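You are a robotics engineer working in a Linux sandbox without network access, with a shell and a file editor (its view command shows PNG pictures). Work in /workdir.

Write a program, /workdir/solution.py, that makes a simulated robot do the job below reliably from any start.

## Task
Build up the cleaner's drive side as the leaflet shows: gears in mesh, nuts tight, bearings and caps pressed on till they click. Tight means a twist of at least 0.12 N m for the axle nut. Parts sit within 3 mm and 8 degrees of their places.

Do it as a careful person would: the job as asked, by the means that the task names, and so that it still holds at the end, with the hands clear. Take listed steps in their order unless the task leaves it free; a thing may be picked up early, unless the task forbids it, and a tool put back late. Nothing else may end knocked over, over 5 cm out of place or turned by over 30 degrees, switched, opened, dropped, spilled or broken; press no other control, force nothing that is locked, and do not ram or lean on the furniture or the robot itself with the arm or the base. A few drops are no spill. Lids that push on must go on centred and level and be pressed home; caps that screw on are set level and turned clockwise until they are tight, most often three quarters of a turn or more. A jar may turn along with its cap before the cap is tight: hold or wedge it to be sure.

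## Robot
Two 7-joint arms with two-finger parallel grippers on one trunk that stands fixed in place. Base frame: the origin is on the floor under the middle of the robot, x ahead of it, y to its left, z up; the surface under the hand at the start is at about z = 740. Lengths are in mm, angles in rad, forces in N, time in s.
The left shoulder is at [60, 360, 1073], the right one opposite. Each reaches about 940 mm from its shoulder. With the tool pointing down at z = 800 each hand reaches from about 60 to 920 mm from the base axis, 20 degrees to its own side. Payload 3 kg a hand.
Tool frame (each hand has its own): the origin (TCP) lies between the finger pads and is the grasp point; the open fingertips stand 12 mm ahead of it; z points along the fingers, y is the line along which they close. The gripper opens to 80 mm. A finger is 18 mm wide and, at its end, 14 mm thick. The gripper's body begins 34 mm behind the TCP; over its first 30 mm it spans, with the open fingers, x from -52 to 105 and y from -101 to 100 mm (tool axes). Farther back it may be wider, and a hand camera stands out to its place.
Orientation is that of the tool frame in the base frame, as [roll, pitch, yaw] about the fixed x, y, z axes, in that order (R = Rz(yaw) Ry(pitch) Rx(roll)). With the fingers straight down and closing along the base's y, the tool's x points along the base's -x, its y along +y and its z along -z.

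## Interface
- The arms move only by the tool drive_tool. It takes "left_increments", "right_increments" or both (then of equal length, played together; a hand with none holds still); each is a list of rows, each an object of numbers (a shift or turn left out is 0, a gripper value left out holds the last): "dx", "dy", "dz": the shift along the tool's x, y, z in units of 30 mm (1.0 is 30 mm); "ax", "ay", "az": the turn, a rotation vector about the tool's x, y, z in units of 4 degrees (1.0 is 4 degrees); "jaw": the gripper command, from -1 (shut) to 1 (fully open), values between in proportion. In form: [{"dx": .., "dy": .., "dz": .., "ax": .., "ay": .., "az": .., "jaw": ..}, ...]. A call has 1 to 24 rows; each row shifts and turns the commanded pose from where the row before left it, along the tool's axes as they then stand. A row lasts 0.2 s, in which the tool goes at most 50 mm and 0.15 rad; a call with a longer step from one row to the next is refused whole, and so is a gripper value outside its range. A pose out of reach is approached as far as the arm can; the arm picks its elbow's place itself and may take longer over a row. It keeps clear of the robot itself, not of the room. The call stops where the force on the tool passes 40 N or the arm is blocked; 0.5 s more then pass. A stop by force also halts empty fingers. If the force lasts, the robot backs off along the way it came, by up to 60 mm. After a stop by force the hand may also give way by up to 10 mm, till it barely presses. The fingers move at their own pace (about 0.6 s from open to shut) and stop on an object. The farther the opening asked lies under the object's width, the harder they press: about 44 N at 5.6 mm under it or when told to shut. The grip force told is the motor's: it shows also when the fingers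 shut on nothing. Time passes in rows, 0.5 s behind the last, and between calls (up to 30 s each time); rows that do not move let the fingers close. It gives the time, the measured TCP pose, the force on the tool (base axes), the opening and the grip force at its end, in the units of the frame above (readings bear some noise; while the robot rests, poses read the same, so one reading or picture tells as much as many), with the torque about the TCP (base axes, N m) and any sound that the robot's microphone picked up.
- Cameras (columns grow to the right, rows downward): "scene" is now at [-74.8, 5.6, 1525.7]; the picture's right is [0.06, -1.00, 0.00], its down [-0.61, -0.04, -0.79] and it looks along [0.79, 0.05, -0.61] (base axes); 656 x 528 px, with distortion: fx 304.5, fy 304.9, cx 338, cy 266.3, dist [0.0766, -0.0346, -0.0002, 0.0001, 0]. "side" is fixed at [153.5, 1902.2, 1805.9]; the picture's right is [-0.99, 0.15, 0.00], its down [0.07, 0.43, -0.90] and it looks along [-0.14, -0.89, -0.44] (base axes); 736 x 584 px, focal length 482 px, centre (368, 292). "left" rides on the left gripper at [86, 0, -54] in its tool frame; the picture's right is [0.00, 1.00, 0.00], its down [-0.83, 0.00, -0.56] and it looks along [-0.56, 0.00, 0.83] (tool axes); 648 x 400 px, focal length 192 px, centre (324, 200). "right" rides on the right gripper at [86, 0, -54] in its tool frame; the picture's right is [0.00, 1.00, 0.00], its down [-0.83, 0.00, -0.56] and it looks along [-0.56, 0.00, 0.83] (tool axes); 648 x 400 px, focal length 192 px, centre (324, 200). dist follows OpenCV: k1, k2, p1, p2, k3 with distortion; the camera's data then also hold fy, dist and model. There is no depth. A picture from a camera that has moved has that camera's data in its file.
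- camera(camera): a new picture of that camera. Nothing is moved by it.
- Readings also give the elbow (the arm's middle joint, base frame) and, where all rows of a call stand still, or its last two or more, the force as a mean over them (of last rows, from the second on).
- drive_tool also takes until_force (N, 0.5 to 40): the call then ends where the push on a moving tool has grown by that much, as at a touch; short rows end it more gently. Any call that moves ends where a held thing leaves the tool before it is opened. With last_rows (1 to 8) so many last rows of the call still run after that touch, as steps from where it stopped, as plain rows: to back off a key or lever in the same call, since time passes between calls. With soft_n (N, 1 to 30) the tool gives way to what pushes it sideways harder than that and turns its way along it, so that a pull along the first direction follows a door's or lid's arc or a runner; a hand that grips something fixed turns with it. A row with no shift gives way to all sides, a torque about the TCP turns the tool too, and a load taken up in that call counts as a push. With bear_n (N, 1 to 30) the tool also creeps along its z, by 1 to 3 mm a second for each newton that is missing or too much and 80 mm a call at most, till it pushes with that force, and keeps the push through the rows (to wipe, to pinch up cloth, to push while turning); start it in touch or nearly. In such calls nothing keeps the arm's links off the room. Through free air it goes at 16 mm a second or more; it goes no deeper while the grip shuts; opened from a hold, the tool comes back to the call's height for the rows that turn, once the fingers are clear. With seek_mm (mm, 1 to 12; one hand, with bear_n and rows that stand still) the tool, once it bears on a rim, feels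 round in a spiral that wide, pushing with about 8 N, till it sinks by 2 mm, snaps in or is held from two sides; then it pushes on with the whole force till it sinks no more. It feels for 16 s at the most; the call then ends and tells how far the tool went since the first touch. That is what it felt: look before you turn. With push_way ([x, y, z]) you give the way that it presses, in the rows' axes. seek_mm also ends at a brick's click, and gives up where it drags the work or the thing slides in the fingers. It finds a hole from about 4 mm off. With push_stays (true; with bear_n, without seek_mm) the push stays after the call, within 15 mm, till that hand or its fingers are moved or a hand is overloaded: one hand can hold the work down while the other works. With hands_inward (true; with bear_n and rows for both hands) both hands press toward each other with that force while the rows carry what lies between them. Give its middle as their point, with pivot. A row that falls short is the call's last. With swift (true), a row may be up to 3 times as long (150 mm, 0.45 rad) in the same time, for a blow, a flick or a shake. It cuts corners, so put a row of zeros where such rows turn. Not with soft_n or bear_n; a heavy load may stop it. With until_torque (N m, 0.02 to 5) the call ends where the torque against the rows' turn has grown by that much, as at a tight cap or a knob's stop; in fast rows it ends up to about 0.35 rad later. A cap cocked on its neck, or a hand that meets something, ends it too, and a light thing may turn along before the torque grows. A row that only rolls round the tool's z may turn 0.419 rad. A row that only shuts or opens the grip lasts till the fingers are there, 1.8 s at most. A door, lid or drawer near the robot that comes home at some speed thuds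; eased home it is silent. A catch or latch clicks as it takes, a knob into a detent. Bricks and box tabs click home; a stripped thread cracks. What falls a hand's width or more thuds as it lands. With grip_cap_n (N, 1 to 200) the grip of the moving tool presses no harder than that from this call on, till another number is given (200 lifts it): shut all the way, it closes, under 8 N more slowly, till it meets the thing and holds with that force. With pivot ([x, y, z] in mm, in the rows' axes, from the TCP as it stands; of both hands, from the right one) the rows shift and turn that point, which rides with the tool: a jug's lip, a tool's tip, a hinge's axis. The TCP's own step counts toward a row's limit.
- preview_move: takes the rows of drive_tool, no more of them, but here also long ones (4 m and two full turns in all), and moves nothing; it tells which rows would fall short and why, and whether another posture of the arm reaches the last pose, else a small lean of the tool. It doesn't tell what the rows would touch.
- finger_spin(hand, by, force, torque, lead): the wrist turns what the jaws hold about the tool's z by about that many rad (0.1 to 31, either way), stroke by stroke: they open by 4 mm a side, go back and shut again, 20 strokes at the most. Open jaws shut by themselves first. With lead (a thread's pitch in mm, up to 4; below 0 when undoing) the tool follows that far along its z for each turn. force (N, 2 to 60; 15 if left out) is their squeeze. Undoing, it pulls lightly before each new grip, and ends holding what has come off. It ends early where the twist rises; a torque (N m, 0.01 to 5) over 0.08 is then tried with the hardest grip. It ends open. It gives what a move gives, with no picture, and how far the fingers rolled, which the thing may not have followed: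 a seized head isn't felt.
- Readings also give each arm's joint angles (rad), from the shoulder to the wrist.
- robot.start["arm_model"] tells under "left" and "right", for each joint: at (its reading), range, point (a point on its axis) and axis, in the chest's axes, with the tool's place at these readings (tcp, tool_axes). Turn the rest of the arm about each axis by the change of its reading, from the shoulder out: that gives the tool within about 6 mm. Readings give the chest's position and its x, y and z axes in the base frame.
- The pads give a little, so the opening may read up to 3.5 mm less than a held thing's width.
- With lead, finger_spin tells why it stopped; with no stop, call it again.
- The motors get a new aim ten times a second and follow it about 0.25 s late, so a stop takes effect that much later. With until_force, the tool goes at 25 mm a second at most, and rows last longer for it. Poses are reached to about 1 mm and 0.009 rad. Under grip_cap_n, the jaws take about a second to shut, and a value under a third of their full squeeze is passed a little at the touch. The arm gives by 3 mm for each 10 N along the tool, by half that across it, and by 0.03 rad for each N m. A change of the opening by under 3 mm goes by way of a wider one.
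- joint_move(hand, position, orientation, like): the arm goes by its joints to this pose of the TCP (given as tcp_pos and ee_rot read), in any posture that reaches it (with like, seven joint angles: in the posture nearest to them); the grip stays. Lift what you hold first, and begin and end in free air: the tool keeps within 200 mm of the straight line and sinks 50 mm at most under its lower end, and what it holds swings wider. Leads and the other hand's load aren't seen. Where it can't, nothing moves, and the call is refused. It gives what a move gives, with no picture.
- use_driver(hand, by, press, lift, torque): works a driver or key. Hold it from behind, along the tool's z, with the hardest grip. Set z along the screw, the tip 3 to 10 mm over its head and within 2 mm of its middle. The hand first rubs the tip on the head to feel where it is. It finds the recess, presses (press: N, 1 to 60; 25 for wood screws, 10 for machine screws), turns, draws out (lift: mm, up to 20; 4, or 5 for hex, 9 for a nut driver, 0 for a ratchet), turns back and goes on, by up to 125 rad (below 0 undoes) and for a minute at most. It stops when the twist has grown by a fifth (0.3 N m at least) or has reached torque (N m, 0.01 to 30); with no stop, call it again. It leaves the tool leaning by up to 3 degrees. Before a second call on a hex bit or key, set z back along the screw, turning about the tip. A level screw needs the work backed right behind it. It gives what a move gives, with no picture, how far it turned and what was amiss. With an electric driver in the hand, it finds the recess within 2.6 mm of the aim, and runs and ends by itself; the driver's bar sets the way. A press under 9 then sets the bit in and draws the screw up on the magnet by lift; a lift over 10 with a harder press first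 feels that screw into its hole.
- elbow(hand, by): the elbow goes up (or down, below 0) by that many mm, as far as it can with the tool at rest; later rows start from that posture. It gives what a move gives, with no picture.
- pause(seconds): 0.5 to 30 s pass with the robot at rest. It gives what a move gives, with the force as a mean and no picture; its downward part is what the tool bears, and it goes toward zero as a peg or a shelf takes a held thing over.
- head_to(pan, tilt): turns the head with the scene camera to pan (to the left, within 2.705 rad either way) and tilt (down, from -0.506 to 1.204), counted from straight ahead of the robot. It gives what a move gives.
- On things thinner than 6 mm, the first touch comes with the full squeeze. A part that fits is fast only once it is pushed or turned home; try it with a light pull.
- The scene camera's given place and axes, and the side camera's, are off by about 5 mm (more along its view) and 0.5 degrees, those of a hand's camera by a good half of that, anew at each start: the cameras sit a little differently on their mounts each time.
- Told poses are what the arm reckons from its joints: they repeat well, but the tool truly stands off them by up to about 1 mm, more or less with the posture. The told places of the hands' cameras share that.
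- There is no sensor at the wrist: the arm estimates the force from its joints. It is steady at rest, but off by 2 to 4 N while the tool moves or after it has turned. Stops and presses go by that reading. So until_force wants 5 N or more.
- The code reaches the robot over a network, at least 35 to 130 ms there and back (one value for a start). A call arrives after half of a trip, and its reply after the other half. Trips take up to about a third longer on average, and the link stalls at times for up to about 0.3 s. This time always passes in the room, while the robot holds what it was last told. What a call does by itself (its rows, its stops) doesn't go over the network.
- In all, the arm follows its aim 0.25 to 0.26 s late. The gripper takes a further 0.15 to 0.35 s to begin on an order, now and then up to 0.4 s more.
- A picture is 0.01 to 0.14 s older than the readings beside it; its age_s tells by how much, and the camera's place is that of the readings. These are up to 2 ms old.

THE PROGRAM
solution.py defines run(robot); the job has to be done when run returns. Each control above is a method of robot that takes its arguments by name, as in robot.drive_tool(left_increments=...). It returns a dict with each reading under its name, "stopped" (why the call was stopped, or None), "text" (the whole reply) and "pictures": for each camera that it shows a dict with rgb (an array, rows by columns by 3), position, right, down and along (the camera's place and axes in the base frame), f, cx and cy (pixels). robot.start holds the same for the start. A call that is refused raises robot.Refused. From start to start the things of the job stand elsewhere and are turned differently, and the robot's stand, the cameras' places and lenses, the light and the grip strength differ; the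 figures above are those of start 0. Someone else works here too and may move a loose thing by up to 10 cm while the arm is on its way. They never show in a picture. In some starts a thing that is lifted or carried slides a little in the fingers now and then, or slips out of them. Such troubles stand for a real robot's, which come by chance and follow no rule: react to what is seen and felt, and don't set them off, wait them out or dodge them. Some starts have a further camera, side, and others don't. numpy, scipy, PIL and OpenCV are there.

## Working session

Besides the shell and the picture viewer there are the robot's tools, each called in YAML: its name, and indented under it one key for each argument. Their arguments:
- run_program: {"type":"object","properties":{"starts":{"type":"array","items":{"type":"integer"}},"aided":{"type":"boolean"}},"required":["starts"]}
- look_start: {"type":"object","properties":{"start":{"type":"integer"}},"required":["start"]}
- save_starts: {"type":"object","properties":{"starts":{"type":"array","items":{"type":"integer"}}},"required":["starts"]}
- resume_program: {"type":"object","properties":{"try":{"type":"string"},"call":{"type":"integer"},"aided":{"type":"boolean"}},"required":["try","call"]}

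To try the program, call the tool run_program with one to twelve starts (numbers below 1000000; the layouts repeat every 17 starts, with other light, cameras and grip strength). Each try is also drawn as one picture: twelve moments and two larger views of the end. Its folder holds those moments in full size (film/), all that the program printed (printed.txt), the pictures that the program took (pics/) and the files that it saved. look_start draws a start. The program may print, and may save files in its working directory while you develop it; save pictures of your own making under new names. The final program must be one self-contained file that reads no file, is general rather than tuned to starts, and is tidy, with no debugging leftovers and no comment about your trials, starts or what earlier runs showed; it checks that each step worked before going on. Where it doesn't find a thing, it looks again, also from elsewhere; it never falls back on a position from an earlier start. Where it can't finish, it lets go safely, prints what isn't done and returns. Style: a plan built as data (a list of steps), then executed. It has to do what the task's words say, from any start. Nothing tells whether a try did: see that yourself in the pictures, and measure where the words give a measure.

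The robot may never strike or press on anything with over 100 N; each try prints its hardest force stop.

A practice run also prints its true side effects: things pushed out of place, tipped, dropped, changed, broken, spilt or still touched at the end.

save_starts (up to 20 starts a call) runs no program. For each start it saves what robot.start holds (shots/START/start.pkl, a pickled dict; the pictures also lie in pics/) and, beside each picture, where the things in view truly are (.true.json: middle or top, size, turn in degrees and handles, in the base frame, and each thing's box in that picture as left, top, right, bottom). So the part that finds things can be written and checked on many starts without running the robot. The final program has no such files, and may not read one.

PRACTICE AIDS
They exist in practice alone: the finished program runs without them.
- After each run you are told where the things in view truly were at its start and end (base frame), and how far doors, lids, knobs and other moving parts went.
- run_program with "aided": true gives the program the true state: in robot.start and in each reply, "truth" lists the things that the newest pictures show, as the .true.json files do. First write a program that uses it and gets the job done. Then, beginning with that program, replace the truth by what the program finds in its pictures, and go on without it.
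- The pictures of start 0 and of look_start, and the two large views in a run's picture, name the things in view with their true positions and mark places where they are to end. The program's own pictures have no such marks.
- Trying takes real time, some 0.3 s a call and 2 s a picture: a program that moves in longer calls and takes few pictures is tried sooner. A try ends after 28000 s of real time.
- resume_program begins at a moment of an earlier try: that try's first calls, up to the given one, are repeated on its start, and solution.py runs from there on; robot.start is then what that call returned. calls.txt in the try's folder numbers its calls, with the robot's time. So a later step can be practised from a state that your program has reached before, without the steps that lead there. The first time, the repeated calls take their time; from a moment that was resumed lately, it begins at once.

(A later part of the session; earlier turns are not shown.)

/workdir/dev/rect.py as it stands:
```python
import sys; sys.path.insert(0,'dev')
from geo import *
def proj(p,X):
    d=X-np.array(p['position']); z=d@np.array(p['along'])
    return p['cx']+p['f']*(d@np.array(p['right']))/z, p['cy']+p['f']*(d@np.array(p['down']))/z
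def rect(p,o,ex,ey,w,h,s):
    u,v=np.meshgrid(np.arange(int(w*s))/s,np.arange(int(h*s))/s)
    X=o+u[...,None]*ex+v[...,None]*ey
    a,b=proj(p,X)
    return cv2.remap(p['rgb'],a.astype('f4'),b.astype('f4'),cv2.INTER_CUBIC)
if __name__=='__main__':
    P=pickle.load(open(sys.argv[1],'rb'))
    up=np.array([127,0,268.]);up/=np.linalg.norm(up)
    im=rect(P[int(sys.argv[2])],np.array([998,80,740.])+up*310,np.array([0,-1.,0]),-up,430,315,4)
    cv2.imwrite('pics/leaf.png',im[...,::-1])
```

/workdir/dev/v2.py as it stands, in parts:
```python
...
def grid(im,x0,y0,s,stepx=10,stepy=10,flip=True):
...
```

View /workdir/pics/a.png

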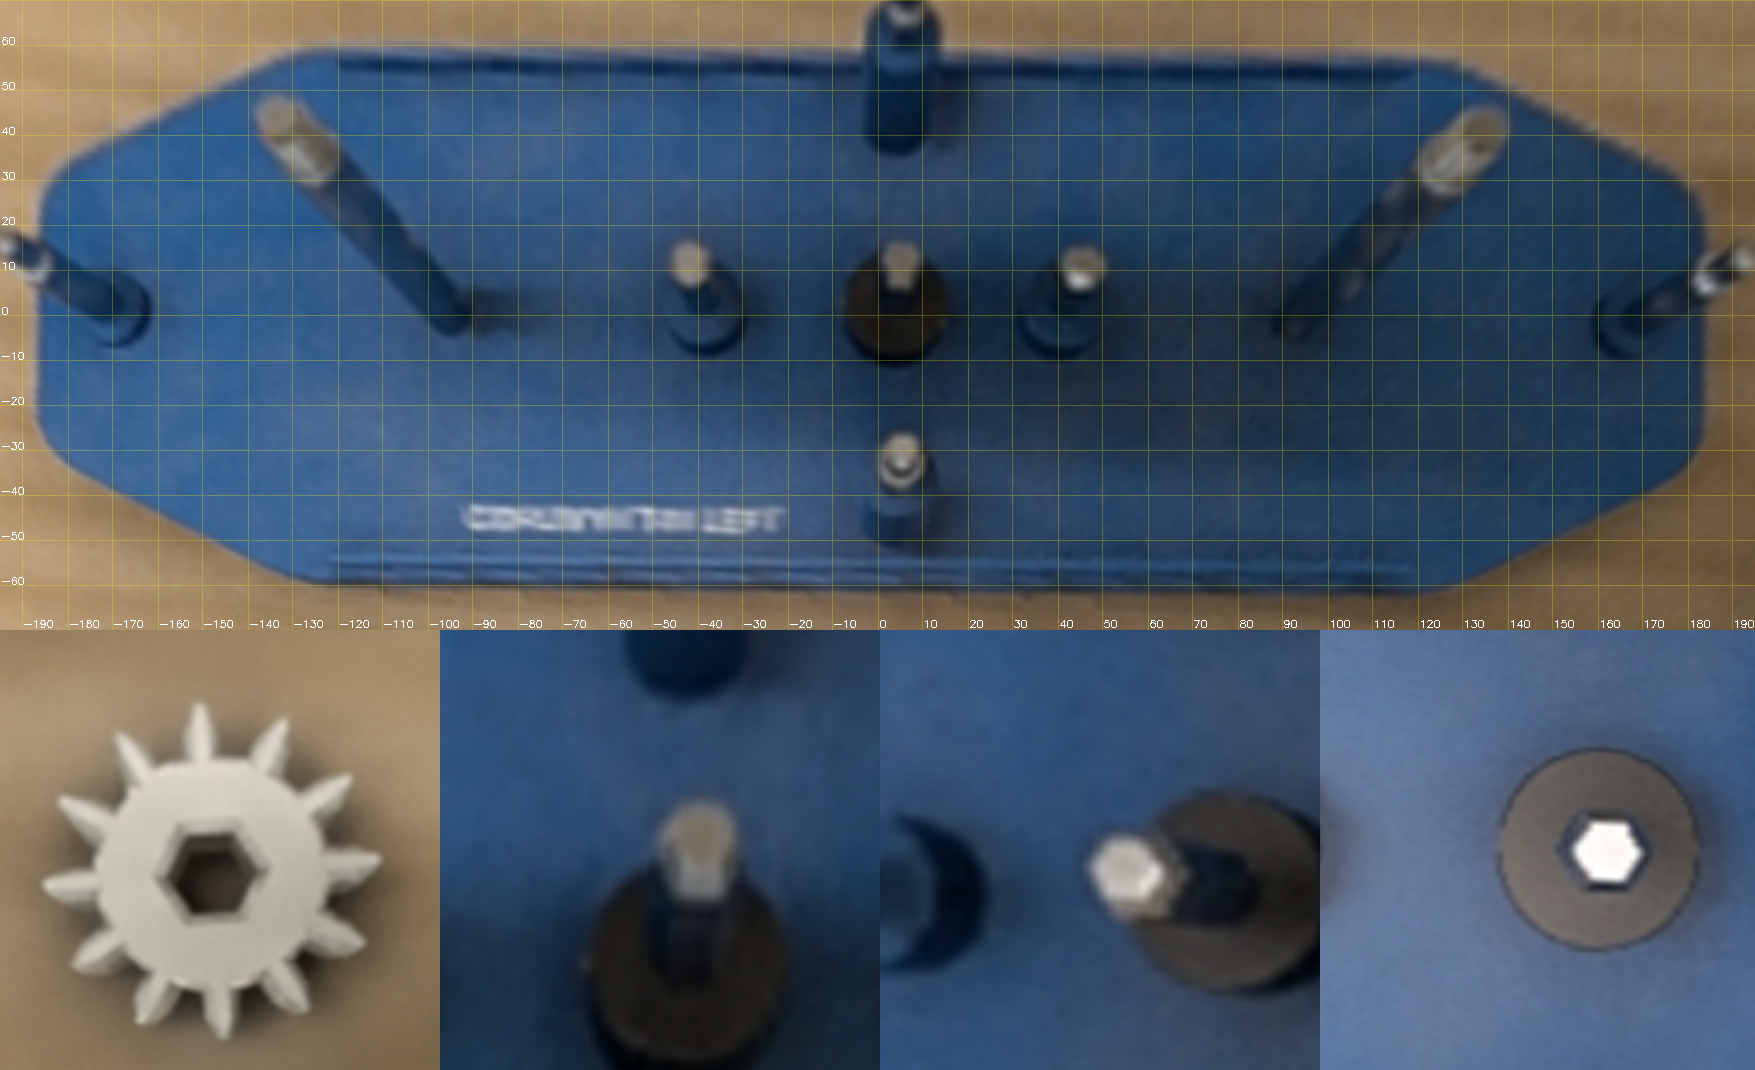

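```bash
cd /workdir; cat > dev/ba.py <<'EOF'
import sys,pickle,cv2,numpy as np
from scipy.spatial.transform import Rotation as Rot
from scipy.optimize import least_squares
from scipy.ndimage import gaussian_filter1d
np.set_printoptions(suppress=True,linewidth=200,precision=3)
P=pickle.load(open('runs/006_start0/close.pkl','rb')); P={k:v for k,v in P.items() if k[0]=='f'}
P.update({k:v for k,v in pickle.load(open('runs/005_start0/close.pkl','rb')).items() if k.startswith('frame')})
P=list(P.values())
G=dict(x=783,y=-103,yaw=np.radians(-86),z=740,h=8,L=181,W=58,Lc=122,Wc=31,r1=166,r2=-166,a1=94,a2=-94,g1=41,g0=5,g2=-37,pu=5,pv=42,
  ra=5,rg=4,rb=8,rm=11,hb=16,rp=7,hp=36,rr=4,hg=30,ha=72,f=1,bias=0,
  t0=0,t1=0,t2=0,q0=0,q1=0,q2=0)
def cam(p,g,e=np.zeros(6)):
    R=np.array([p['right'],p['down'],p['along']]).T
    o=p['position']+R@[g['t0'],g['t1'],g['t2']]+e[:3]; R=R@Rot.from_rotvec(np.array([g['q0'],g['q1'],g['q2']])+e[3:]/200).as_matrix()
    F=Rot.from_euler('z',g['yaw']).as_matrix()
    return F.T@(o-[g['x'],g['y'],g['z']]),F.T@R
def pr(p,g,c,X):
    d=(X-c[0])@c[1]; return np.c_[p['cx']+p['f']*g['f']*d[:,0]/d[:,2],p['cy']+p['f']*g['f']*d[:,1]/d[:,2]],d[:,2]
def model(g,o):
    X=[];N=[];K=[]
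    L,W,Lc,Wc=g['L'],g['W'],g['Lc'],g['Wc']
    poly=np.array([(L,-Wc),(L,Wc),(Lc,W),(-Lc,W),(-L,Wc),(-L,-Wc),(-Lc,-W),(Lc,-W)])
    for i,n in enumerate((8,10,40,10,8,10,40,10)):
        a,b=poly[i],poly[(i+1)%8];l=np.linalg.norm(b-a);t=(b-a)/l;nn=np.array([t[1],-t[0]])
        z=0 if (o[:2]-a)@nn>0 else g['h']
        for s in np.linspace(10/l,1-10/l,n):
            X.append([*(a+(b-a)*s),z]);N.append([*t,0]);K.append(0 if z else 3)
    def cyl(u,v,r,z0,z1,n):
        d=o[:2]-[u,v];D=np.linalg.norm(d);a=np.arctan2(d[1],d[0]);b=np.arccos(min(r/D,1))
        for sg in(1,-1):
            for z in np.linspace(z0,z1,n): X.append([u+r*np.cos(a+sg*b),v+r*np.sin(a+sg*b),z]);N.append([0,0,-sg]);K.append(1)
    def circ(u,v,r,z,n):
        for a in np.arange(n)*2*np.pi/n: X.append([u+r*np.cos(a),v+r*np.sin(a),z]);N.append([-np.sin(a),np.cos(a),0]);K.append(2)
    for k in('a1','a2'): cyl(g[k],0,g['ra'],14,56,14)
    for k in('r1','r2'): cyl(g[k],0,g['rr'],13,25,5)
    for k in('g1','g2'): cyl(g[k],0,g['rg'],19,26,3); cyl(g[k],0,g['rb'],9,15,3); circ(g[k],0,g['rb'],g['hb'],16)
    cyl(g['g0'],0,g['rm'],9,15,3); circ(g['g0'],0,g['rm'],g['hb'],20)
    for s in(1,-1): cyl(g['pu'],s*g['pv'],g['rp'],12,30,6)
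    return np.array(X),np.array(N),np.array(K)
def measure(p,g,reach,e):
    c=cam(p,g,e);X,T,K=model(g,c[0]);q,z=pr(p,g,c,X);q2,_=pr(p,g,c,X+0.1*T);t=q2-q;t/=np.linalg.norm(t,axis=1)[:,None]+1e-9
    n=np.c_[-t[:,1],t[:,0]]
    s=np.arange(-reach-3,reach+3.01,0.25);S=q[:,None]+s[None,:,None]*n[:,None]
    I=cv2.remap(p['rgb'].astype('f4'),S[...,0].astype('f4'),S[...,1].astype('f4'),cv2.INTER_CUBIC)
    D=gaussian_filter1d(I,3,axis=1,order=1)*4
    M=np.linalg.norm(D,axis=2)
    Mb=(D[...,0]-D[...,2]);pl=(K==0)|(K==3)
    M[pl]=Mb[pl]
    M[:,:12]=0;M[:,-12:]=0
    i=M.argmax(1);j=np.arange(len(i));m=M[j,i];i=np.clip(i,1,len(s)-2)
    off=s[i]+0.25*(M[j,i-1]-M[j,i+1])/(2*(M[j,i-1]-2*m+M[j,i+1])-1e-9)
    ok=(z>20)&(q[:,0]>8)&(q[:,0]<640)&(q[:,1]>8)&(q[:,1]<340)&((q[:,1]<252)|(abs(q[:,0]-324)<65))&(m>np.where(pl,12,8))&(i>12)&(i<len(s)-13)
    return q+off[:,None]*n,n,ok,K
def solve(free,reach,E,perview):
    obs=[measure(p,G,reach,e) for p,e in zip(P,E)]
    def one(p,g,e,ob):
        m,n,ok,K=ob;c=cam(p,g,e);X,_,_=model(g,c[0]);q,_=pr(p,g,c,X)
        return (((q-m)*n).sum(1)+g['bias']*((K==0)|(K==3)))[ok]*np.where(K==3,0.05,1)[ok]
    for it in range(3):
        rows=[];rs=[];nf=len(free)
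        for k,(p,ob) in enumerate(zip(P,obs)):
            r=one(p,G,E[k],ob);J=np.zeros((len(r),nf+6*len(P)))
            for a,name in enumerate(free):
                h=1e-5;J[:,a]=(one(p,{**G,name:G[name]+h},E[k],ob)-r)/h
            if perview:
                for a in range(6): J[:,nf+6*k+a]=(one(p,G,E[k]+1e-4*np.eye(6)[a],ob)-r)/1e-4
            w=1/np.sqrt(1+(r/(reach/6))**2)/0.5;rows.append(J*w[:,None]);rs.append(r*w)
        J=np.vstack(rows+[np.c_[np.zeros((6*len(P),nf)),np.eye(6*len(P))/0.3]]);r=np.concatenate(rs+[E.ravel()/0.3])
        d=np.linalg.lstsq(J,-r,rcond=None)[0]
        for a,name in enumerate(free):G[name]+=d[a]
        E+=d[nf:].reshape(-1,6)
    print(reach,'med',np.median(abs(np.concatenate([one(p,G,e,ob) for p,e,ob in zip(P,E,obs)]))),len(r))
if __name__=='__main__':
    E=np.zeros((len(P),6))
    pose=['x','y','yaw','t0','t1','t2','q0','q1','q2']
    solve(pose,10,E,False);solve(pose,6,E,False)
    geo='h W Lc Wc r1 r2 a1 a2 g1 g0 g2 pu pv ra rg rb rm hb rp rr L bias'.split()
    solve(pose+geo,4,E,False);solve(pose+geo,3,E,True);solve(pose+geo+['z','f'],2,E,True);solve(pose+geo+['z','f'],2,E,True)
    print({k:round(float(v),3) for k,v in G.items()},np.degrees(G['yaw']));print(E.std(0))
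    pickle.dump((G,E),open('dev/ba.pkl','wb'))
EOF
time python3 dev/ba.py
```

```text
10 med 1.1136528241164365 7203
6 med 0.8730458116233195 6928
4 med 0.37409668212525926 6582
3 med 0.2288941119612509 6801
2 med 0.19285398562291123 6351
2 med 0.1730931763896636 6408
{'x': 781.064, 'y': -102.909, 'yaw': -1.507, 'z': 744.364, 'h': 4.85, 'L': 180.334, 'W': 57.571, 'Lc': 124.661, 'Wc': 29.689, 'r1': 162.835, 'r2': -162.851, 'a1': 90.521, 'a2': -91.05, 'g1': 40.241, 'g0': 4.75, 'g2': -35.622, 'pu': 4.857, 'pv': 41.919, 'ra': 4.868, 'rg': 3.817, 'rb': 8.822, 'rm': 10.931, 'hb': 12.764, 'rp': 7.133, 'hp': 36.0, 'rr': 4.051, 'hg': 30.0, 'ha': 72.0, 'f': 1.0, 'bias': 0.098, 't0': -1.144, 't1': 0.489, 't2': 2.825, 'q0': 0.001, 'q1': 0.002, 'q2': -0.004} -86.32837289781291
[0.124 0.153 0.151 0.191 0.142 0.135]
real	0m23.301s
user	0m25.116s
sys	0m0.376s
```

```bash
cd /workdir; cat > dev/v4.py <<'EOF'
import sys; sys.path.insert(0,'dev')
import ba
from ba import *
from v2 import grid
G,E=pickle.load(open('dev/ba.pkl','rb'))
def side(k,u,v,half,s=9,top=70):
    p=P[k];c=cam(p,G,E[k]);d=np.array([u,v])-c[0][:2];d/=np.linalg.norm(d);r=np.array([d[1],-d[0],0])
    a,b=np.meshgrid(np.arange(int(2*half*s))/s-half,top-np.arange(int((top+8)*s))/s)
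    X=np.array([u,v,G['h']])+a[...,None]*r+b[...,None]*[0,0,1]
    q,_=pr(p,G,c,X.reshape(-1,3));q=q.reshape(*a.shape,2).astype('f4')
    print(k,'elev at plate/dist',np.degrees(np.arctan2(c[0][2]-G['h'],np.linalg.norm(c[0][:2]-[u,v]))).round(),(c[0][2]-G['h']).round(),np.linalg.norm(c[0][:2]-[u,v]).round())
    return grid(cv2.remap(p['rgb'],q[...,0],q[...,1],cv2.INTER_CUBIC),-half,top,s,5,5)
n=len(P)
o=[side(n-2,91,0,12),side(n-3,-91,0,12),side(n-1,163,0,12),side(n-3,5,0,14),side(n-3,40.5,0,12),side(n-3,5,42,12),side(n-2,5,-42,12),side(n-4,5,-42,12)]
cv2.imwrite('pics/a.png',np.hstack(o)[...,::-1])
EOF
python3 dev/v4.py
```

```text
27 elev at plate/dist 41.0 84.0 97.0
26 elev at plate/dist 34.0 84.0 125.0
28 elev at plate/dist 41.0 86.0 100.0
26 elev at plate/dist 43.0 84.0 92.0
26 elev at plate/dist 40.0 84.0 102.0
26 elev at plate/dist 32.0 84.0 133.0
27 elev at plate/dist 39.0 84.0 103.0
25 elev at plate/dist 43.0 85.0 93.0
```

View /workdir/pics/a.png

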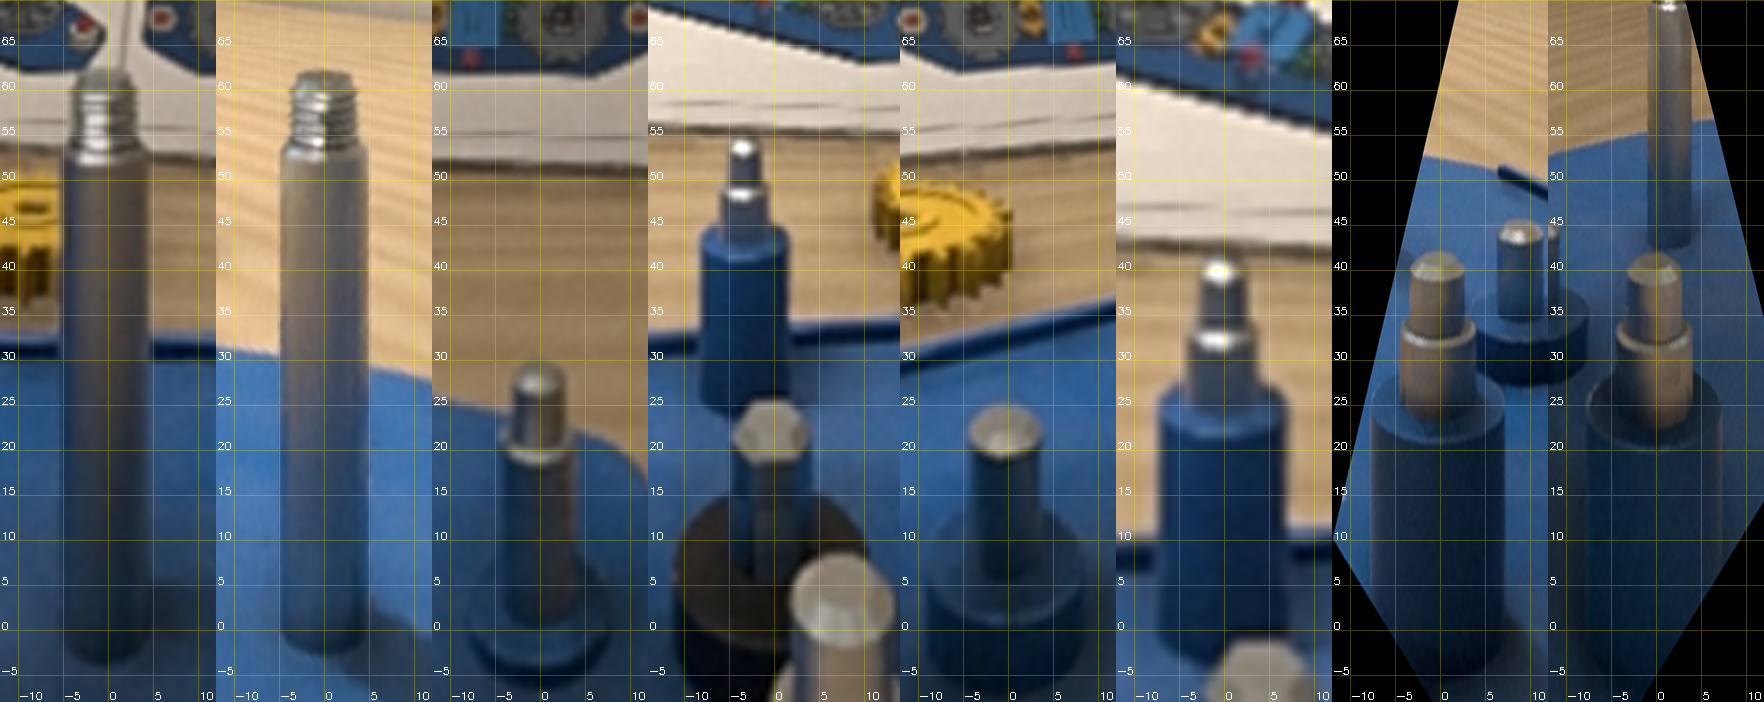

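```bash
cd /workdir; cat > dev/base.py <<'EOF'
import numpy as np, cv2, pickle, math
from scipy.spatial.transform import Rotation as Rot
np.set_printoptions(suppress=True,linewidth=200,precision=2)
DOWN=np.diag([-1.,1.,-1.])
def rz(a): return Rot.from_euler('z',a).as_matrix()
def ry(a): return Rot.from_euler('y',a).as_matrix()
def down(yaw=0.): return rz(yaw)@DOWN
class Arm:
    def __init__(s,robot,name,st):
        s.r=robot;s.n=name;s.take(st);s.cp,s.cR=s.p.copy(),s.R.copy()
    def take(s,rep):
        s.rep=rep
        s.p=np.array(rep[s.n+'_tcp_pos'],float); s.R=Rot.from_euler('xyz',rep[s.n+'_ee_rot']).as_matrix()
        s.f=np.array(rep[s.n+'_wrist_force']); s.w=rep[s.n+'_width']; s.t=np.array(rep[s.n+'_ft_torque']); s.g=rep[s.n+'_grasp_force']
        return rep
    def extra(s):
        import re
        return ' | '.join(l for l in s.rep['text'].split('\n') if not re.match(r'(clock|left_|right_|chest|head pan|right joints|left joints)',l))
    def say(s,tag=''):
        print(tag,'t',s.rep['clock'],'p',s.p,'rot',np.degrees(Rot.from_matrix(s.R@DOWN).as_euler('xyz')).round(1),'f',s.f,'tq',s.t,'w',s.w,'g',s.g,s.rep['stopped'] or '',s.extra())
    def rows(s,p,R,step=45.,turn=0.14):
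        p0,R0=s.cp,s.cR
        rv=Rot.from_matrix(R0.T@R).as_rotvec()
        n=max(1,math.ceil(np.linalg.norm(p-p0)/step),math.ceil(np.linalg.norm(rv)/turn))
        out=[]
        for i in range(n):
            Ri=R0@Rot.from_rotvec(rv*i/n).as_matrix()
            d=Ri.T@(p-p0)/n/30; a=np.degrees(rv/n)/4
            out.append(dict(dx=d[0],dy=d[1],dz=d[2],ax=a[0],ay=a[1],az=a[2]))
        return [{k:float(v) for k,v in r.items()} for r in out]
    def drive(s,rows,**kw):
        for i in range(0,len(rows),24):
            rep=s.take(s.r.drive_tool(**{s.n+'_increments':rows[i:i+24]},**kw))
            for r in rows[i:i+24]:
                s.cp=s.cp+s.cR@[r.get(k,0)*30 for k in('dx','dy','dz')]; s.cR=s.cR@Rot.from_rotvec(np.radians([4*r.get(k,0) for k in('ax','ay','az')])).as_matrix()
            if rep['stopped'] or kw.get('bear_n') or np.linalg.norm(s.p-s.cp)>3: s.cp,s.cR=s.p.copy(),s.R.copy()
            if rep['stopped']: break
        return rep
    def go(s,p,R=None,jaw=None,step=45.,**kw):
        R=s.cR if R is None else R; p=np.array(p,float)
        rows=s.rows(p,R,step)+([] if kw else [{}])
        if jaw is not None: rows[0]['jaw']=jaw/40-1
        return s.drive(rows,**kw)
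    def jaw(s,w,**kw): return s.drive([{'jaw':w/40-1}],**kw)
    def pic(s):
        d=s.r.camera(camera=s.n)['pictures'][s.n]; d['tcp']=s.p.copy(); d['R']=s.R.copy(); d['w']=s.w; return d
EOF
cat > dev/t1.py <<'EOF'
def run(robot):
    R=Arm(robot,'right',robot.start); L=Arm(robot,'left',robot.start)
    pics={}
    RL=rz(-np.pi/2)@ry(-np.radians(56))@DOWN
    L.go([560,200,1010],RL); L.say('L')
    def look(name):
        d=L.pic(); d['rp']=R.p.copy(); d['rR']=R.R.copy(); d['rw']=R.w; pics[name]=d
    R.go([560,-40,930],down(0),jaw=30); L.go([560,110,1010],RL); L.say('L');look('h0')
    R.go([560,-40,930],down(1.57)); look('h1')
    R.go([560,-40,930],down(-1.57)); look('h2')
    R.go([560,-200,930],down(0))
    L.go([560,110,990],RL)
    for name,x,y,z,yaw,w in [('wheel',696,-366,783,0,50),('cap',775,-375,754,0,30),('nut',561,-223,756,0,45),('cover',615,-130,763,np.radians(-10),30)]:
        R.go([x,y,880],down(yaw),jaw=w); R.go([x,y,z],step=30); R.say(name); pics[name+'0']=R.pic()
        R.jaw(0); R.say(name); pics[name+'1']=R.pic()
        R.go([x,y,880],step=30); R.say(name)
        R.go([560,30,1010],down(-1.57)); R.say(name); look(name)
        R.go([560,-100,1010])
        R.go([x,y,880],down(yaw)); R.go([x,y,z+0.5],step=20); R.jaw(w); R.go([x,y,880])
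    pickle.dump(pics,open('close.pkl','wb'))
EOF
cat dev/base.py dev/t1.py > solution.py
```

```text
(no output)
```

run_program:
  starts: [0]

```text
start 0: the program ran to its end; ended at 94 s after 62 calls; force stops 0; side effects: none; picture: runs/008_start0/film.png
truly, at the start (base frame, mm): cleaner side frame middle [783.0, -103.0, 776.0], turned -86.0 degrees; white pinion middle [656.0, 209.0, 746.0], turned 34.0 degrees; large idler gear middle [906.0, -167.0, 746.0], turned 166.0 degrees; small idler gear middle [606.0, 78.0, 746.0], turned 138.0 degrees; axle spacer middle [755.0, 249.0, 744.0], turned 56.0 degrees; drive wheel middle [840.0, 237.0, 761.0], turned 171.0 degrees; bumper roller middle [590.0, 327.0, 749.0], turned -174.0 degrees; axle spacer middle [553.0, -456.0, 744.0], turned 157.0 degrees; drive wheel middle [696.0, -366.0, 761.0], turned 174.0 degrees; bumper roller middle [633.0, -246.0, 749.0], turned -82.0 degrees; gear cover middle [615.0, -130.0, 751.0], turned -100.0 degrees; sealed bearing middle [847.0, 125.0, 744.0], turned 174.0 degrees; axle nut middle [673.0, 49.0, 747.0], turned 160.0 degrees; sealed bearing middle [568.0, -322.0, 744.0], turned -123.0 degrees; axle nut middle [561.0, -223.0, 747.0], turned -12.0 degrees; push cap middle [775.0, -375.0, 746.0], turned 86.0 degrees
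truly, at the end (base frame, mm): cleaner side frame middle [783.0, -103.0, 776.0], turned -86.0 degrees; white pinion middle [656.0, 209.0, 746.0], turned 34.0 degrees; large idler gear middle [906.0, -167.0, 746.0], turned 166.0 degrees; small idler gear middle [606.0, 78.0, 746.0], turned 138.0 degrees; axle spacer middle [755.0, 249.0, 744.0], turned 56.0 degrees; drive wheel middle [840.0, 237.0, 761.0], turned 171.0 degrees; bumper roller middle [590.0, 327.0, 749.0], turned -174.0 degrees; axle spacer middle [553.0, -456.0, 744.0], turned 157.0 degrees; drive wheel middle [696.0, -366.0, 761.0], turned 174.0 degrees; bumper roller middle [633.0, -246.0, 749.0], turned -82.0 degrees; gear cover middle [616.0, -131.0, 751.0], turned -100.0 degrees; sealed bearing middle [847.0, 125.0, 744.0], turned 174.0 degrees; axle nut middle [673.0, 49.0, 747.0], turned 160.0 degrees; sealed bearing middle [568.0, -322.0, 744.0], turned -123.0 degrees; axle nut middle [560.0, -224.0, 747.0], turned 1.0 degrees; push cap middle [775.0, -375.0, 746.0], turned 86.0 degrees
L t 3.4 p [ 560.   200.3 1009.8] rot [  0.3 -56.1 -90.3] f [-0.5  1.8 -0.3] tq [ 0.24 -0.08  0.19] w 80.0 g 0.2  
L t 6.8 p [ 559.6  110.4 1010.1] rot [  0.2 -56.  -90.2] f [0.8 2.4 1.2] tq [ 0.25 -0.02  0.14] w 80.0 g 0.1  
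wheel t 23.1 p [ 696.9 -365.7  784.3] rot [ 0.2 -0.1 -0. ] f [-0.5  0.   3.9] tq [ 0.18 -0.2  -0.06] w 49.9 g 0.6  
wheel t 24.4 p [ 697.2 -365.7  784.3] rot [-0.  -0.2  0. ] f [ 0.  -1.5  4.3] tq [ 0.36 -0.04  0.03] w 37.8 g 44.1  
wheel t 26.0 p [ 696.4 -365.3  880.3] rot [ 0.1 -0.2  0. ] f [-0.1 -0.8 -1.4] tq [ 0.2  -0.04 -0.13] w 37.8 g 44.4  
wheel t 29.3 p [ 559.8   29.9 1010.4] rot [ -0.1   0.4 -89.7] f [ 0.9 -6.3 -1.4] tq [ 0.83  0.57 -0.05] w 37.8 g 43.9  
cap t 41.1 p [ 776.3 -374.7  754.7] rot [-0.1  0.   0. ] f [-1.2 -1.   0.7] tq [ 0.45 -0.31 -0.03] w 29.8 g 0.0  
cap t 42.4 p [ 776.2 -374.6  754.6] rot [-0.1  0.   0. ] f [-1.1 -1.2  0.9] tq [ 0.3  -0.33 -0.04] w 15.5 g 43.8  
cap t 44.3 p [ 775.7 -374.5  880.6] rot [-0.1  0.1  0. ] f [-0.2 -1.3  0.2] tq [ 0.35 -0.08 -0.22] w 15.5 g 43.7  
cap t 47.5 p [ 559.9   29.4 1010.4] rot [  0.2   0.2 -90. ] f [ 0.1 -6.9 -0.6] tq [ 0.85  0.48 -0.16] w 15.5 g 43.7  
nut t 60.7 p [ 561.1 -223.3  756.3] rot [-0.1  0.   0.3] f [-1.  -1.2  2. ] tq [ 0.34 -0.35  0.09] w 45.3 g 0.0  
nut t 62.4 p [ 561.2 -223.3  756.3] rot [-0.1  0.   0.3] f [-1.2 -1.2  1.9] tq [ 0.27 -0.26  0.08] w 26.7 g 44.0  
nut t 64.2 p [ 561.6 -223.1  880.2] rot [-0.1  0.   0.2] f [ 0.3 -1.   0.7] tq [ 0.25 -0.12 -0.29] w 26.7 g 43.6  
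nut t 67.3 p [ 559.4   29.8 1010. ] rot [  0.1   0.6 -89.4] f [-0.5 -6.3  1.4] tq [0.83 0.46 0.  ] w 25.7 g 40.2  
cover t 79.5 p [ 615.  -130.1  763.3] rot [-0.3  0.  -9.8] f [-0.4 -1.8  0.9] tq [ 0.41 -0.1  -0.04] w 29.8 g 0.0  
cover t 80.9 p [ 615.  -130.2  763.3] rot [-0.3  0.  -9.8] f [ 0.4 -1.5  1.1] tq [0.33 0.1  0.  ] w 9.0 g 43.9  
cover t 82.5 p [ 615.  -129.7  880.2] rot [-0.3  0.  -9.8] f [-0.7 -0.3 -0.2] tq [ 0.22 -0.06 -0.24] w 9.0 g 44.1  
cover t 85.2 p [ 560.2   29.7 1011.4] rot [  0.3   0.3 -89.6] f [-0.4 -5.8 -0.6] tq [ 0.64  0.41 -0.02] w 9.0 g 44.0
```

```bash
cd /workdir; cat > dev/v5.py <<'EOF'
import sys; sys.path.insert(0,'dev')
from v2 import *
P=pickle.load(open('runs/008_start0/close.pkl','rb'))
X=np.array([1.,0,0]);Y=np.array([0,1.,0])
s=2.6
a=[grid(rect(P[k],P[k]['rp']+120*X+130*Z,-X,-Z,240,150,s),-120,130,s) for k in('h0','h1','h2')]
def virt(p,Xc,half,n=468):
    o=np.array(p['position']);a=Xc-o;D=np.linalg.norm(a);a/=D
    r=np.array([-1.,0,0]);r-=a*(r@a);r/=np.linalg.norm(r);d=np.cross(a,r)
    return rect(p,Xc-half*r-half*d,r,d,2*half,2*half,n/(2*half)+1e-9)
b=[virt(P[k],P[k]['rp']-dz*Z,h) for k,dz,h in(('wheel',22,55),('cap',0,28),('nut',0,28),('cover',10,60))]
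c=[cv2.resize(P[k+'1']['rgb'][170:350,207:441],None,fx=2,fy=2,interpolation=cv2.INTER_CUBIC) for k in('wheel','cap','nut','cover')]
cv2.imwrite('pics/a.png',np.vstack([np.hstack(a),np.hstack(b),np.hstack(c)])[...,::-1])
EOF
python3 dev/v5.py
```

```text
(no output)
```

View /workdir/pics/a.png

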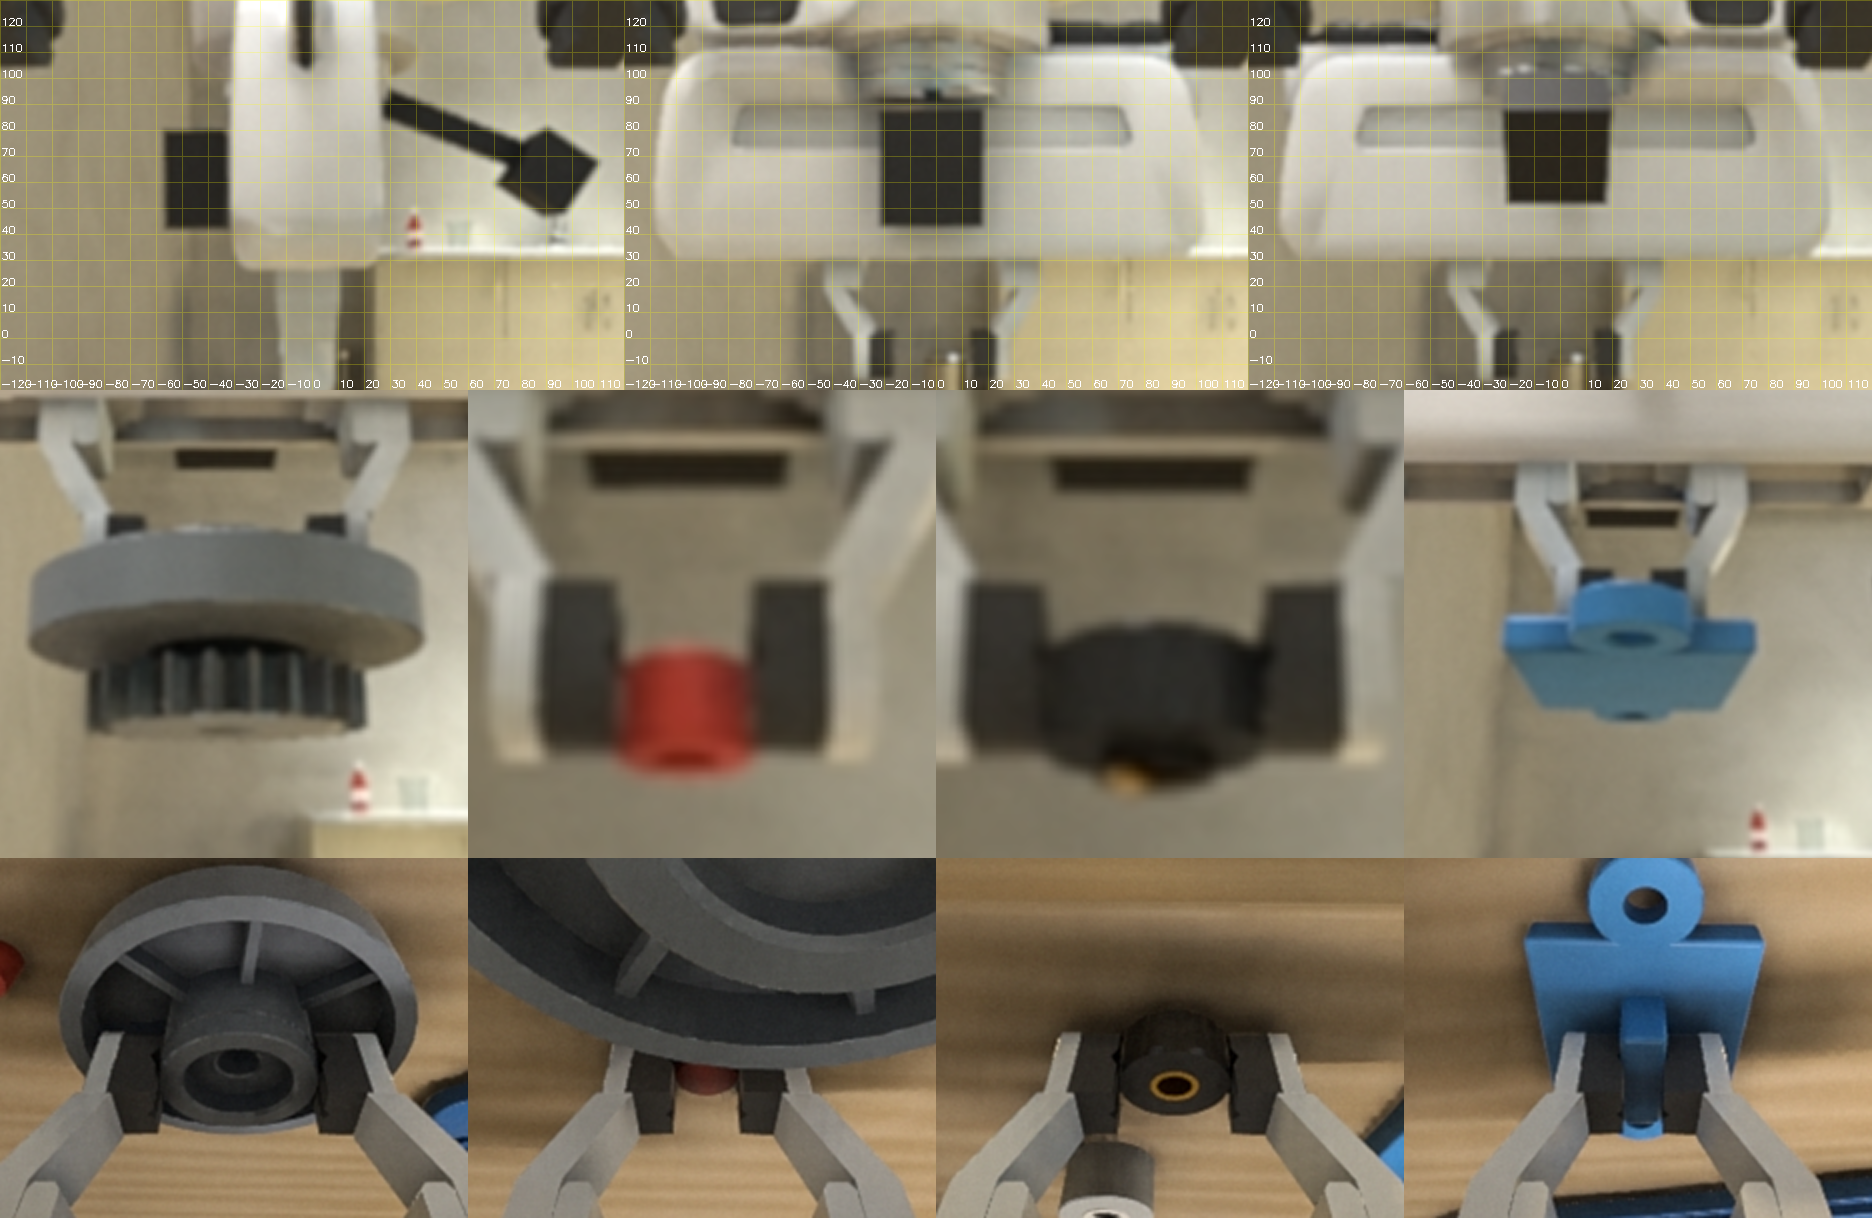

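```bash
cd /workdir; cat > dev/v6.py <<'EOF'
import sys; sys.path.insert(0,'dev')
from v2 import *
from scipy.spatial.transform import Rotation as Rot
from scipy.optimize import minimize
from scipy.ndimage import gaussian_filter1d
from scipy.signal import find_peaks
G,E=pickle.load(open('dev/ba.pkl','rb'))
def fix(p):
    p=dict(p);R=np.array([p['right'],p['down'],p['along']]).T
    p['position']=p['position']+R@[G['t0'],G['t1'],G['t2']];R=R@Rot.from_rotvec([G['q0'],G['q1'],G['q2']]).as_matrix()
    p['right'],p['down'],p['along']=R.T;return p
P={k:fix(v) for k,v in pickle.load(open('runs/005_start0/close.pkl','rb')).items()}
P['pinion_top']=pickle.load(open('runs/006_start0/close.pkl','rb'))['pinion_top']
T=739.2
def polar(p,c,z,rs,n=120):
    a=np.arange(n)*2*np.pi/n
    X=np.stack([c[0]+rs[:,None]*np.cos(a),c[1]+rs[:,None]*np.sin(a),np.full((len(rs),n),z)],-1)
    u,v=proj(p,X);I=cv2.remap(p['rgb'].astype('f4'),u.astype('f4'),v.astype('f4'),cv2.INTER_CUBIC);I[v<2]=np.nan;return I
if __name__=='__main__':
  for name,x,y,h,R in [('wheel',696,-366,43,22),('roller',633,-246,18,19),('nut',561,-223,15,17),('bearing',568,-322,8,16),('spacer',553,-456,8,12),('cap',775,-375,12,11),('green',606,78,12,18),('pinion',656,209,12,14)]:
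    p=P[name+'_top'];rs=np.arange(1,R,0.1)
    def prof(c): return np.linalg.norm(gaussian_filter1d(np.nanmean(polar(p,c,T+h,rs),1),2,axis=0,order=1),axis=1)*10
    best=max(((prof((x+i,y+j))**2).sum(),x+i,y+j) for i in range(-3,4) for j in range(-3,4))
    c=minimize(lambda c:-(prof(c)**2).sum(),best[1:],method='Nelder-Mead',options=dict(initial_simplex=np.array(best[1:])+[[0,0],[.5,0],[0,.5]])).x
    g=prof(c);pk=find_peaks(g,prominence=5)[0]
    print(name,(c-[x,y]).round(2),[(round(float(rs[i]),1),int(g[i])) for i in pk])
    if name=='wheel': cw=c
  X=np.array([1.,0,0]);Y=np.array([0,1.,0])
  s=6
  a=grid(rect(P['wheel_side'],np.array([cw[0]-46,cw[1]+30,T+50]),-Y,-Z,60,60,s),-30,50,s,5,5)
  b=grid(rect(P['wheel_side'],np.array([cw[0]-19,cw[1]+30,T+60]),-Y,-Z,60,60,s),-30,60,s,5,5)
  ya=G['yaw'];U=np.array([np.cos(ya),np.sin(ya),0]);V=np.array([-np.sin(ya),np.cos(ya),0]);C=np.array([G['x'],G['y'],T])
  c=grid(rect(P['cover_side'],C-58*V-30*U+30*Z,U,-Z,60,60,s),-30,30,s,5,5)
  d=grid(rect(P['green_side'],C-58*V-140*U+30*Z,U,-Z,60,60,s),-140,30,s,5,5)
  e=grid(rect(P['roller_side'],C-58*V+90*U+30*Z,U,-Z,60,60,s),90,30,s,5,5)
  ya=np.radians(-10);U=np.array([np.cos(ya),np.sin(ya),0]);V=np.array([-np.sin(ya),np.cos(ya),0]);C=np.array([614,-130,T])
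  f=[grid(rect(P['cover_top'],C-30*U+30*V+z*Z,U,-V,90,60,s),-30,30,s,5,5) for z in (8,22)]+[grid(rect(P['cover_side'],C-60*U+30*V+8*Z,U,-V,120,60,s),-60,30,s,5,5)]
  cv2.imwrite('pics/a.png',np.vstack([np.hstack([a,b,c,d,e]),np.hstack(f)])[...,::-1])
EOF
python3 dev/v6.py 2>&1 | grep -v Warn
```

```text
wheel [-1.59 -0.06] [(4.0, 37), (5.2, 94), (10.8, 20), (12.2, 18), (13.0, 102), (14.1, 62), (18.7, 85)]
roller [-1.72  0.52] [(4.3, 225), (5.7, 97), (7.5, 94), (15.7, 130)]
nut [-1.54 -0.17] [(4.2, 369), (5.7, 307), (12.9, 25), (13.6, 65)]
bearing [-1.36 -0.3 ] [(4.1, 6), (5.5, 342), (7.1, 363), (8.2, 17), (9.6, 23), (10.6, 360), (12.7, 287), (13.8, 19)]
spacer [-1.58  0.06] [(6.0, 273), (8.6, 230)]
cap [-2.55 -0.2 ] [(6.6, 42), (7.9, 34), (10.5, 19)]
green [-1.7  0.5] [(2.8, 10), (4.1, 71), (5.5, 155), (8.4, 122), (9.1, 85), (12.4, 155), (13.0, 190), (13.8, 11), (16.6, 103)]
pinion [-2.2   0.88] [(4.2, 163), (11.8, 99)]
```

View /workdir/pics/a.png

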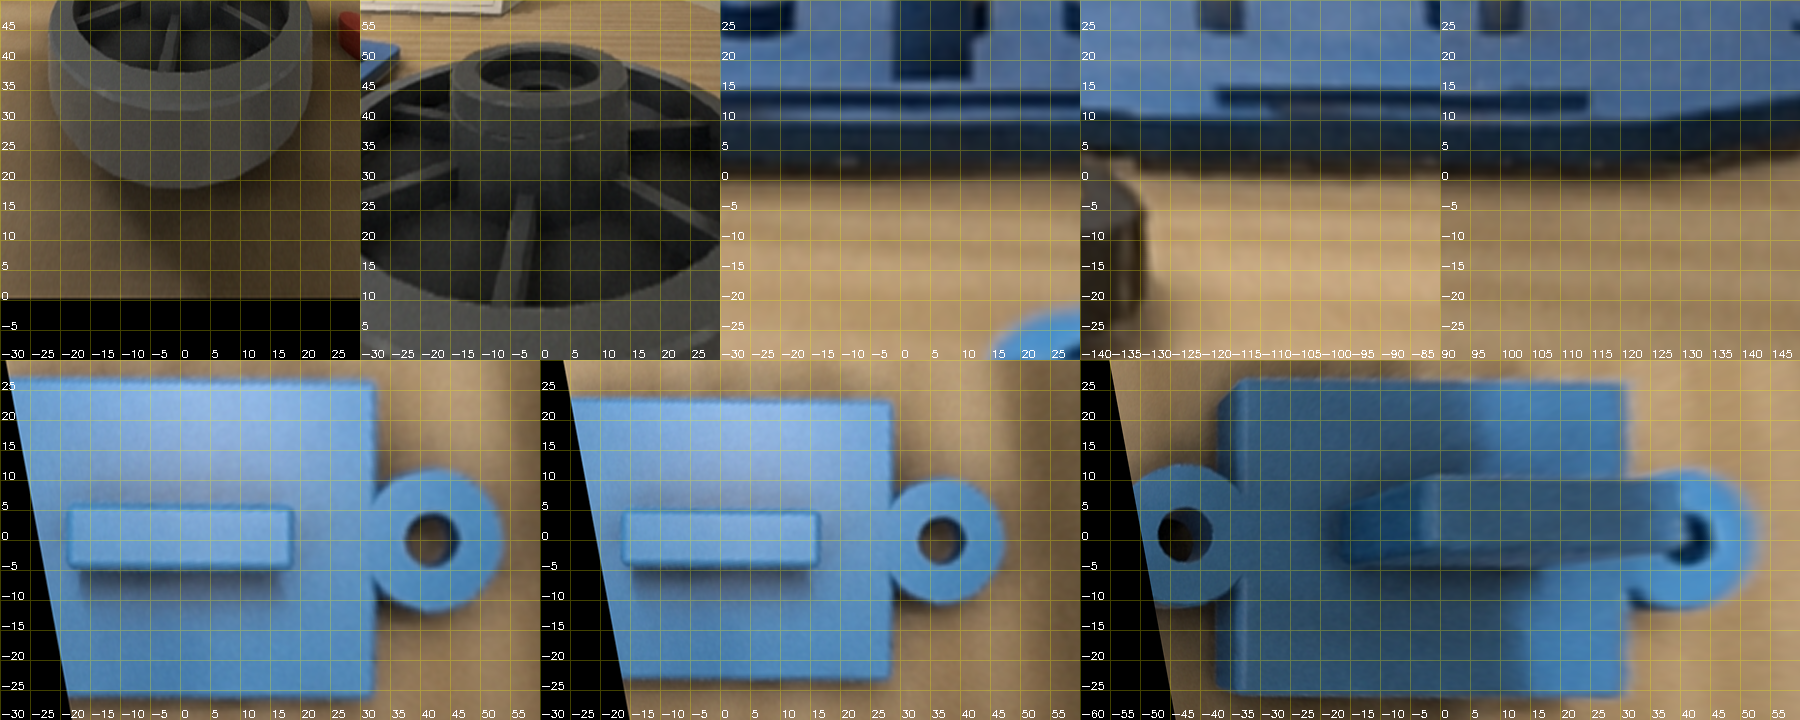

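```bash
cd /workdir; cat > dev/v7.py <<'EOF'
import sys; sys.path.insert(0,'dev')
from v6 import *
Q=pickle.load(open('runs/008_start0/close.pkl','rb'))
Q6=pickle.load(open('runs/006_start0/close.pkl','rb'))
out=[]
for p,w,u0 in ((fix(Q['nut0']),45.3,230),(fix(Q6['f13']),80,190)):
    print(p['R'].T@(p['position']-p['tcp']))
    s=7;v0=245;im=cv2.resize(p['rgb'][v0:v0+70,u0:u0+270],None,fx=s,fy=s,interpolation=cv2.INTER_CUBIC)
    for sg in(1,-1):
      for y in (w/2,w/2+8.5,w/2+14):
        B=np.array([[9,y*sg,12],[9,y*sg,-8],[-9,y*sg,-8],[-9,y*sg,12]])
        u,v=proj(p,p['tcp']+B@p['R'].T)
        for a,b in zip(u,v): cv2.circle(im,(int((a-u0+.5)*s),int((b-v0+.5)*s)),3,(255,0,0),1)
    out.append(im)
cv2.imwrite('pics/a.png',np.vstack(out)[...,::-1])
EOF
python3 dev/v7.py 2>&1 | grep -v Warn
```

```text
[ 85.70546384  -1.03793419 -50.64164917]
[ 85.90624927  -0.66807924 -50.31471255]
```

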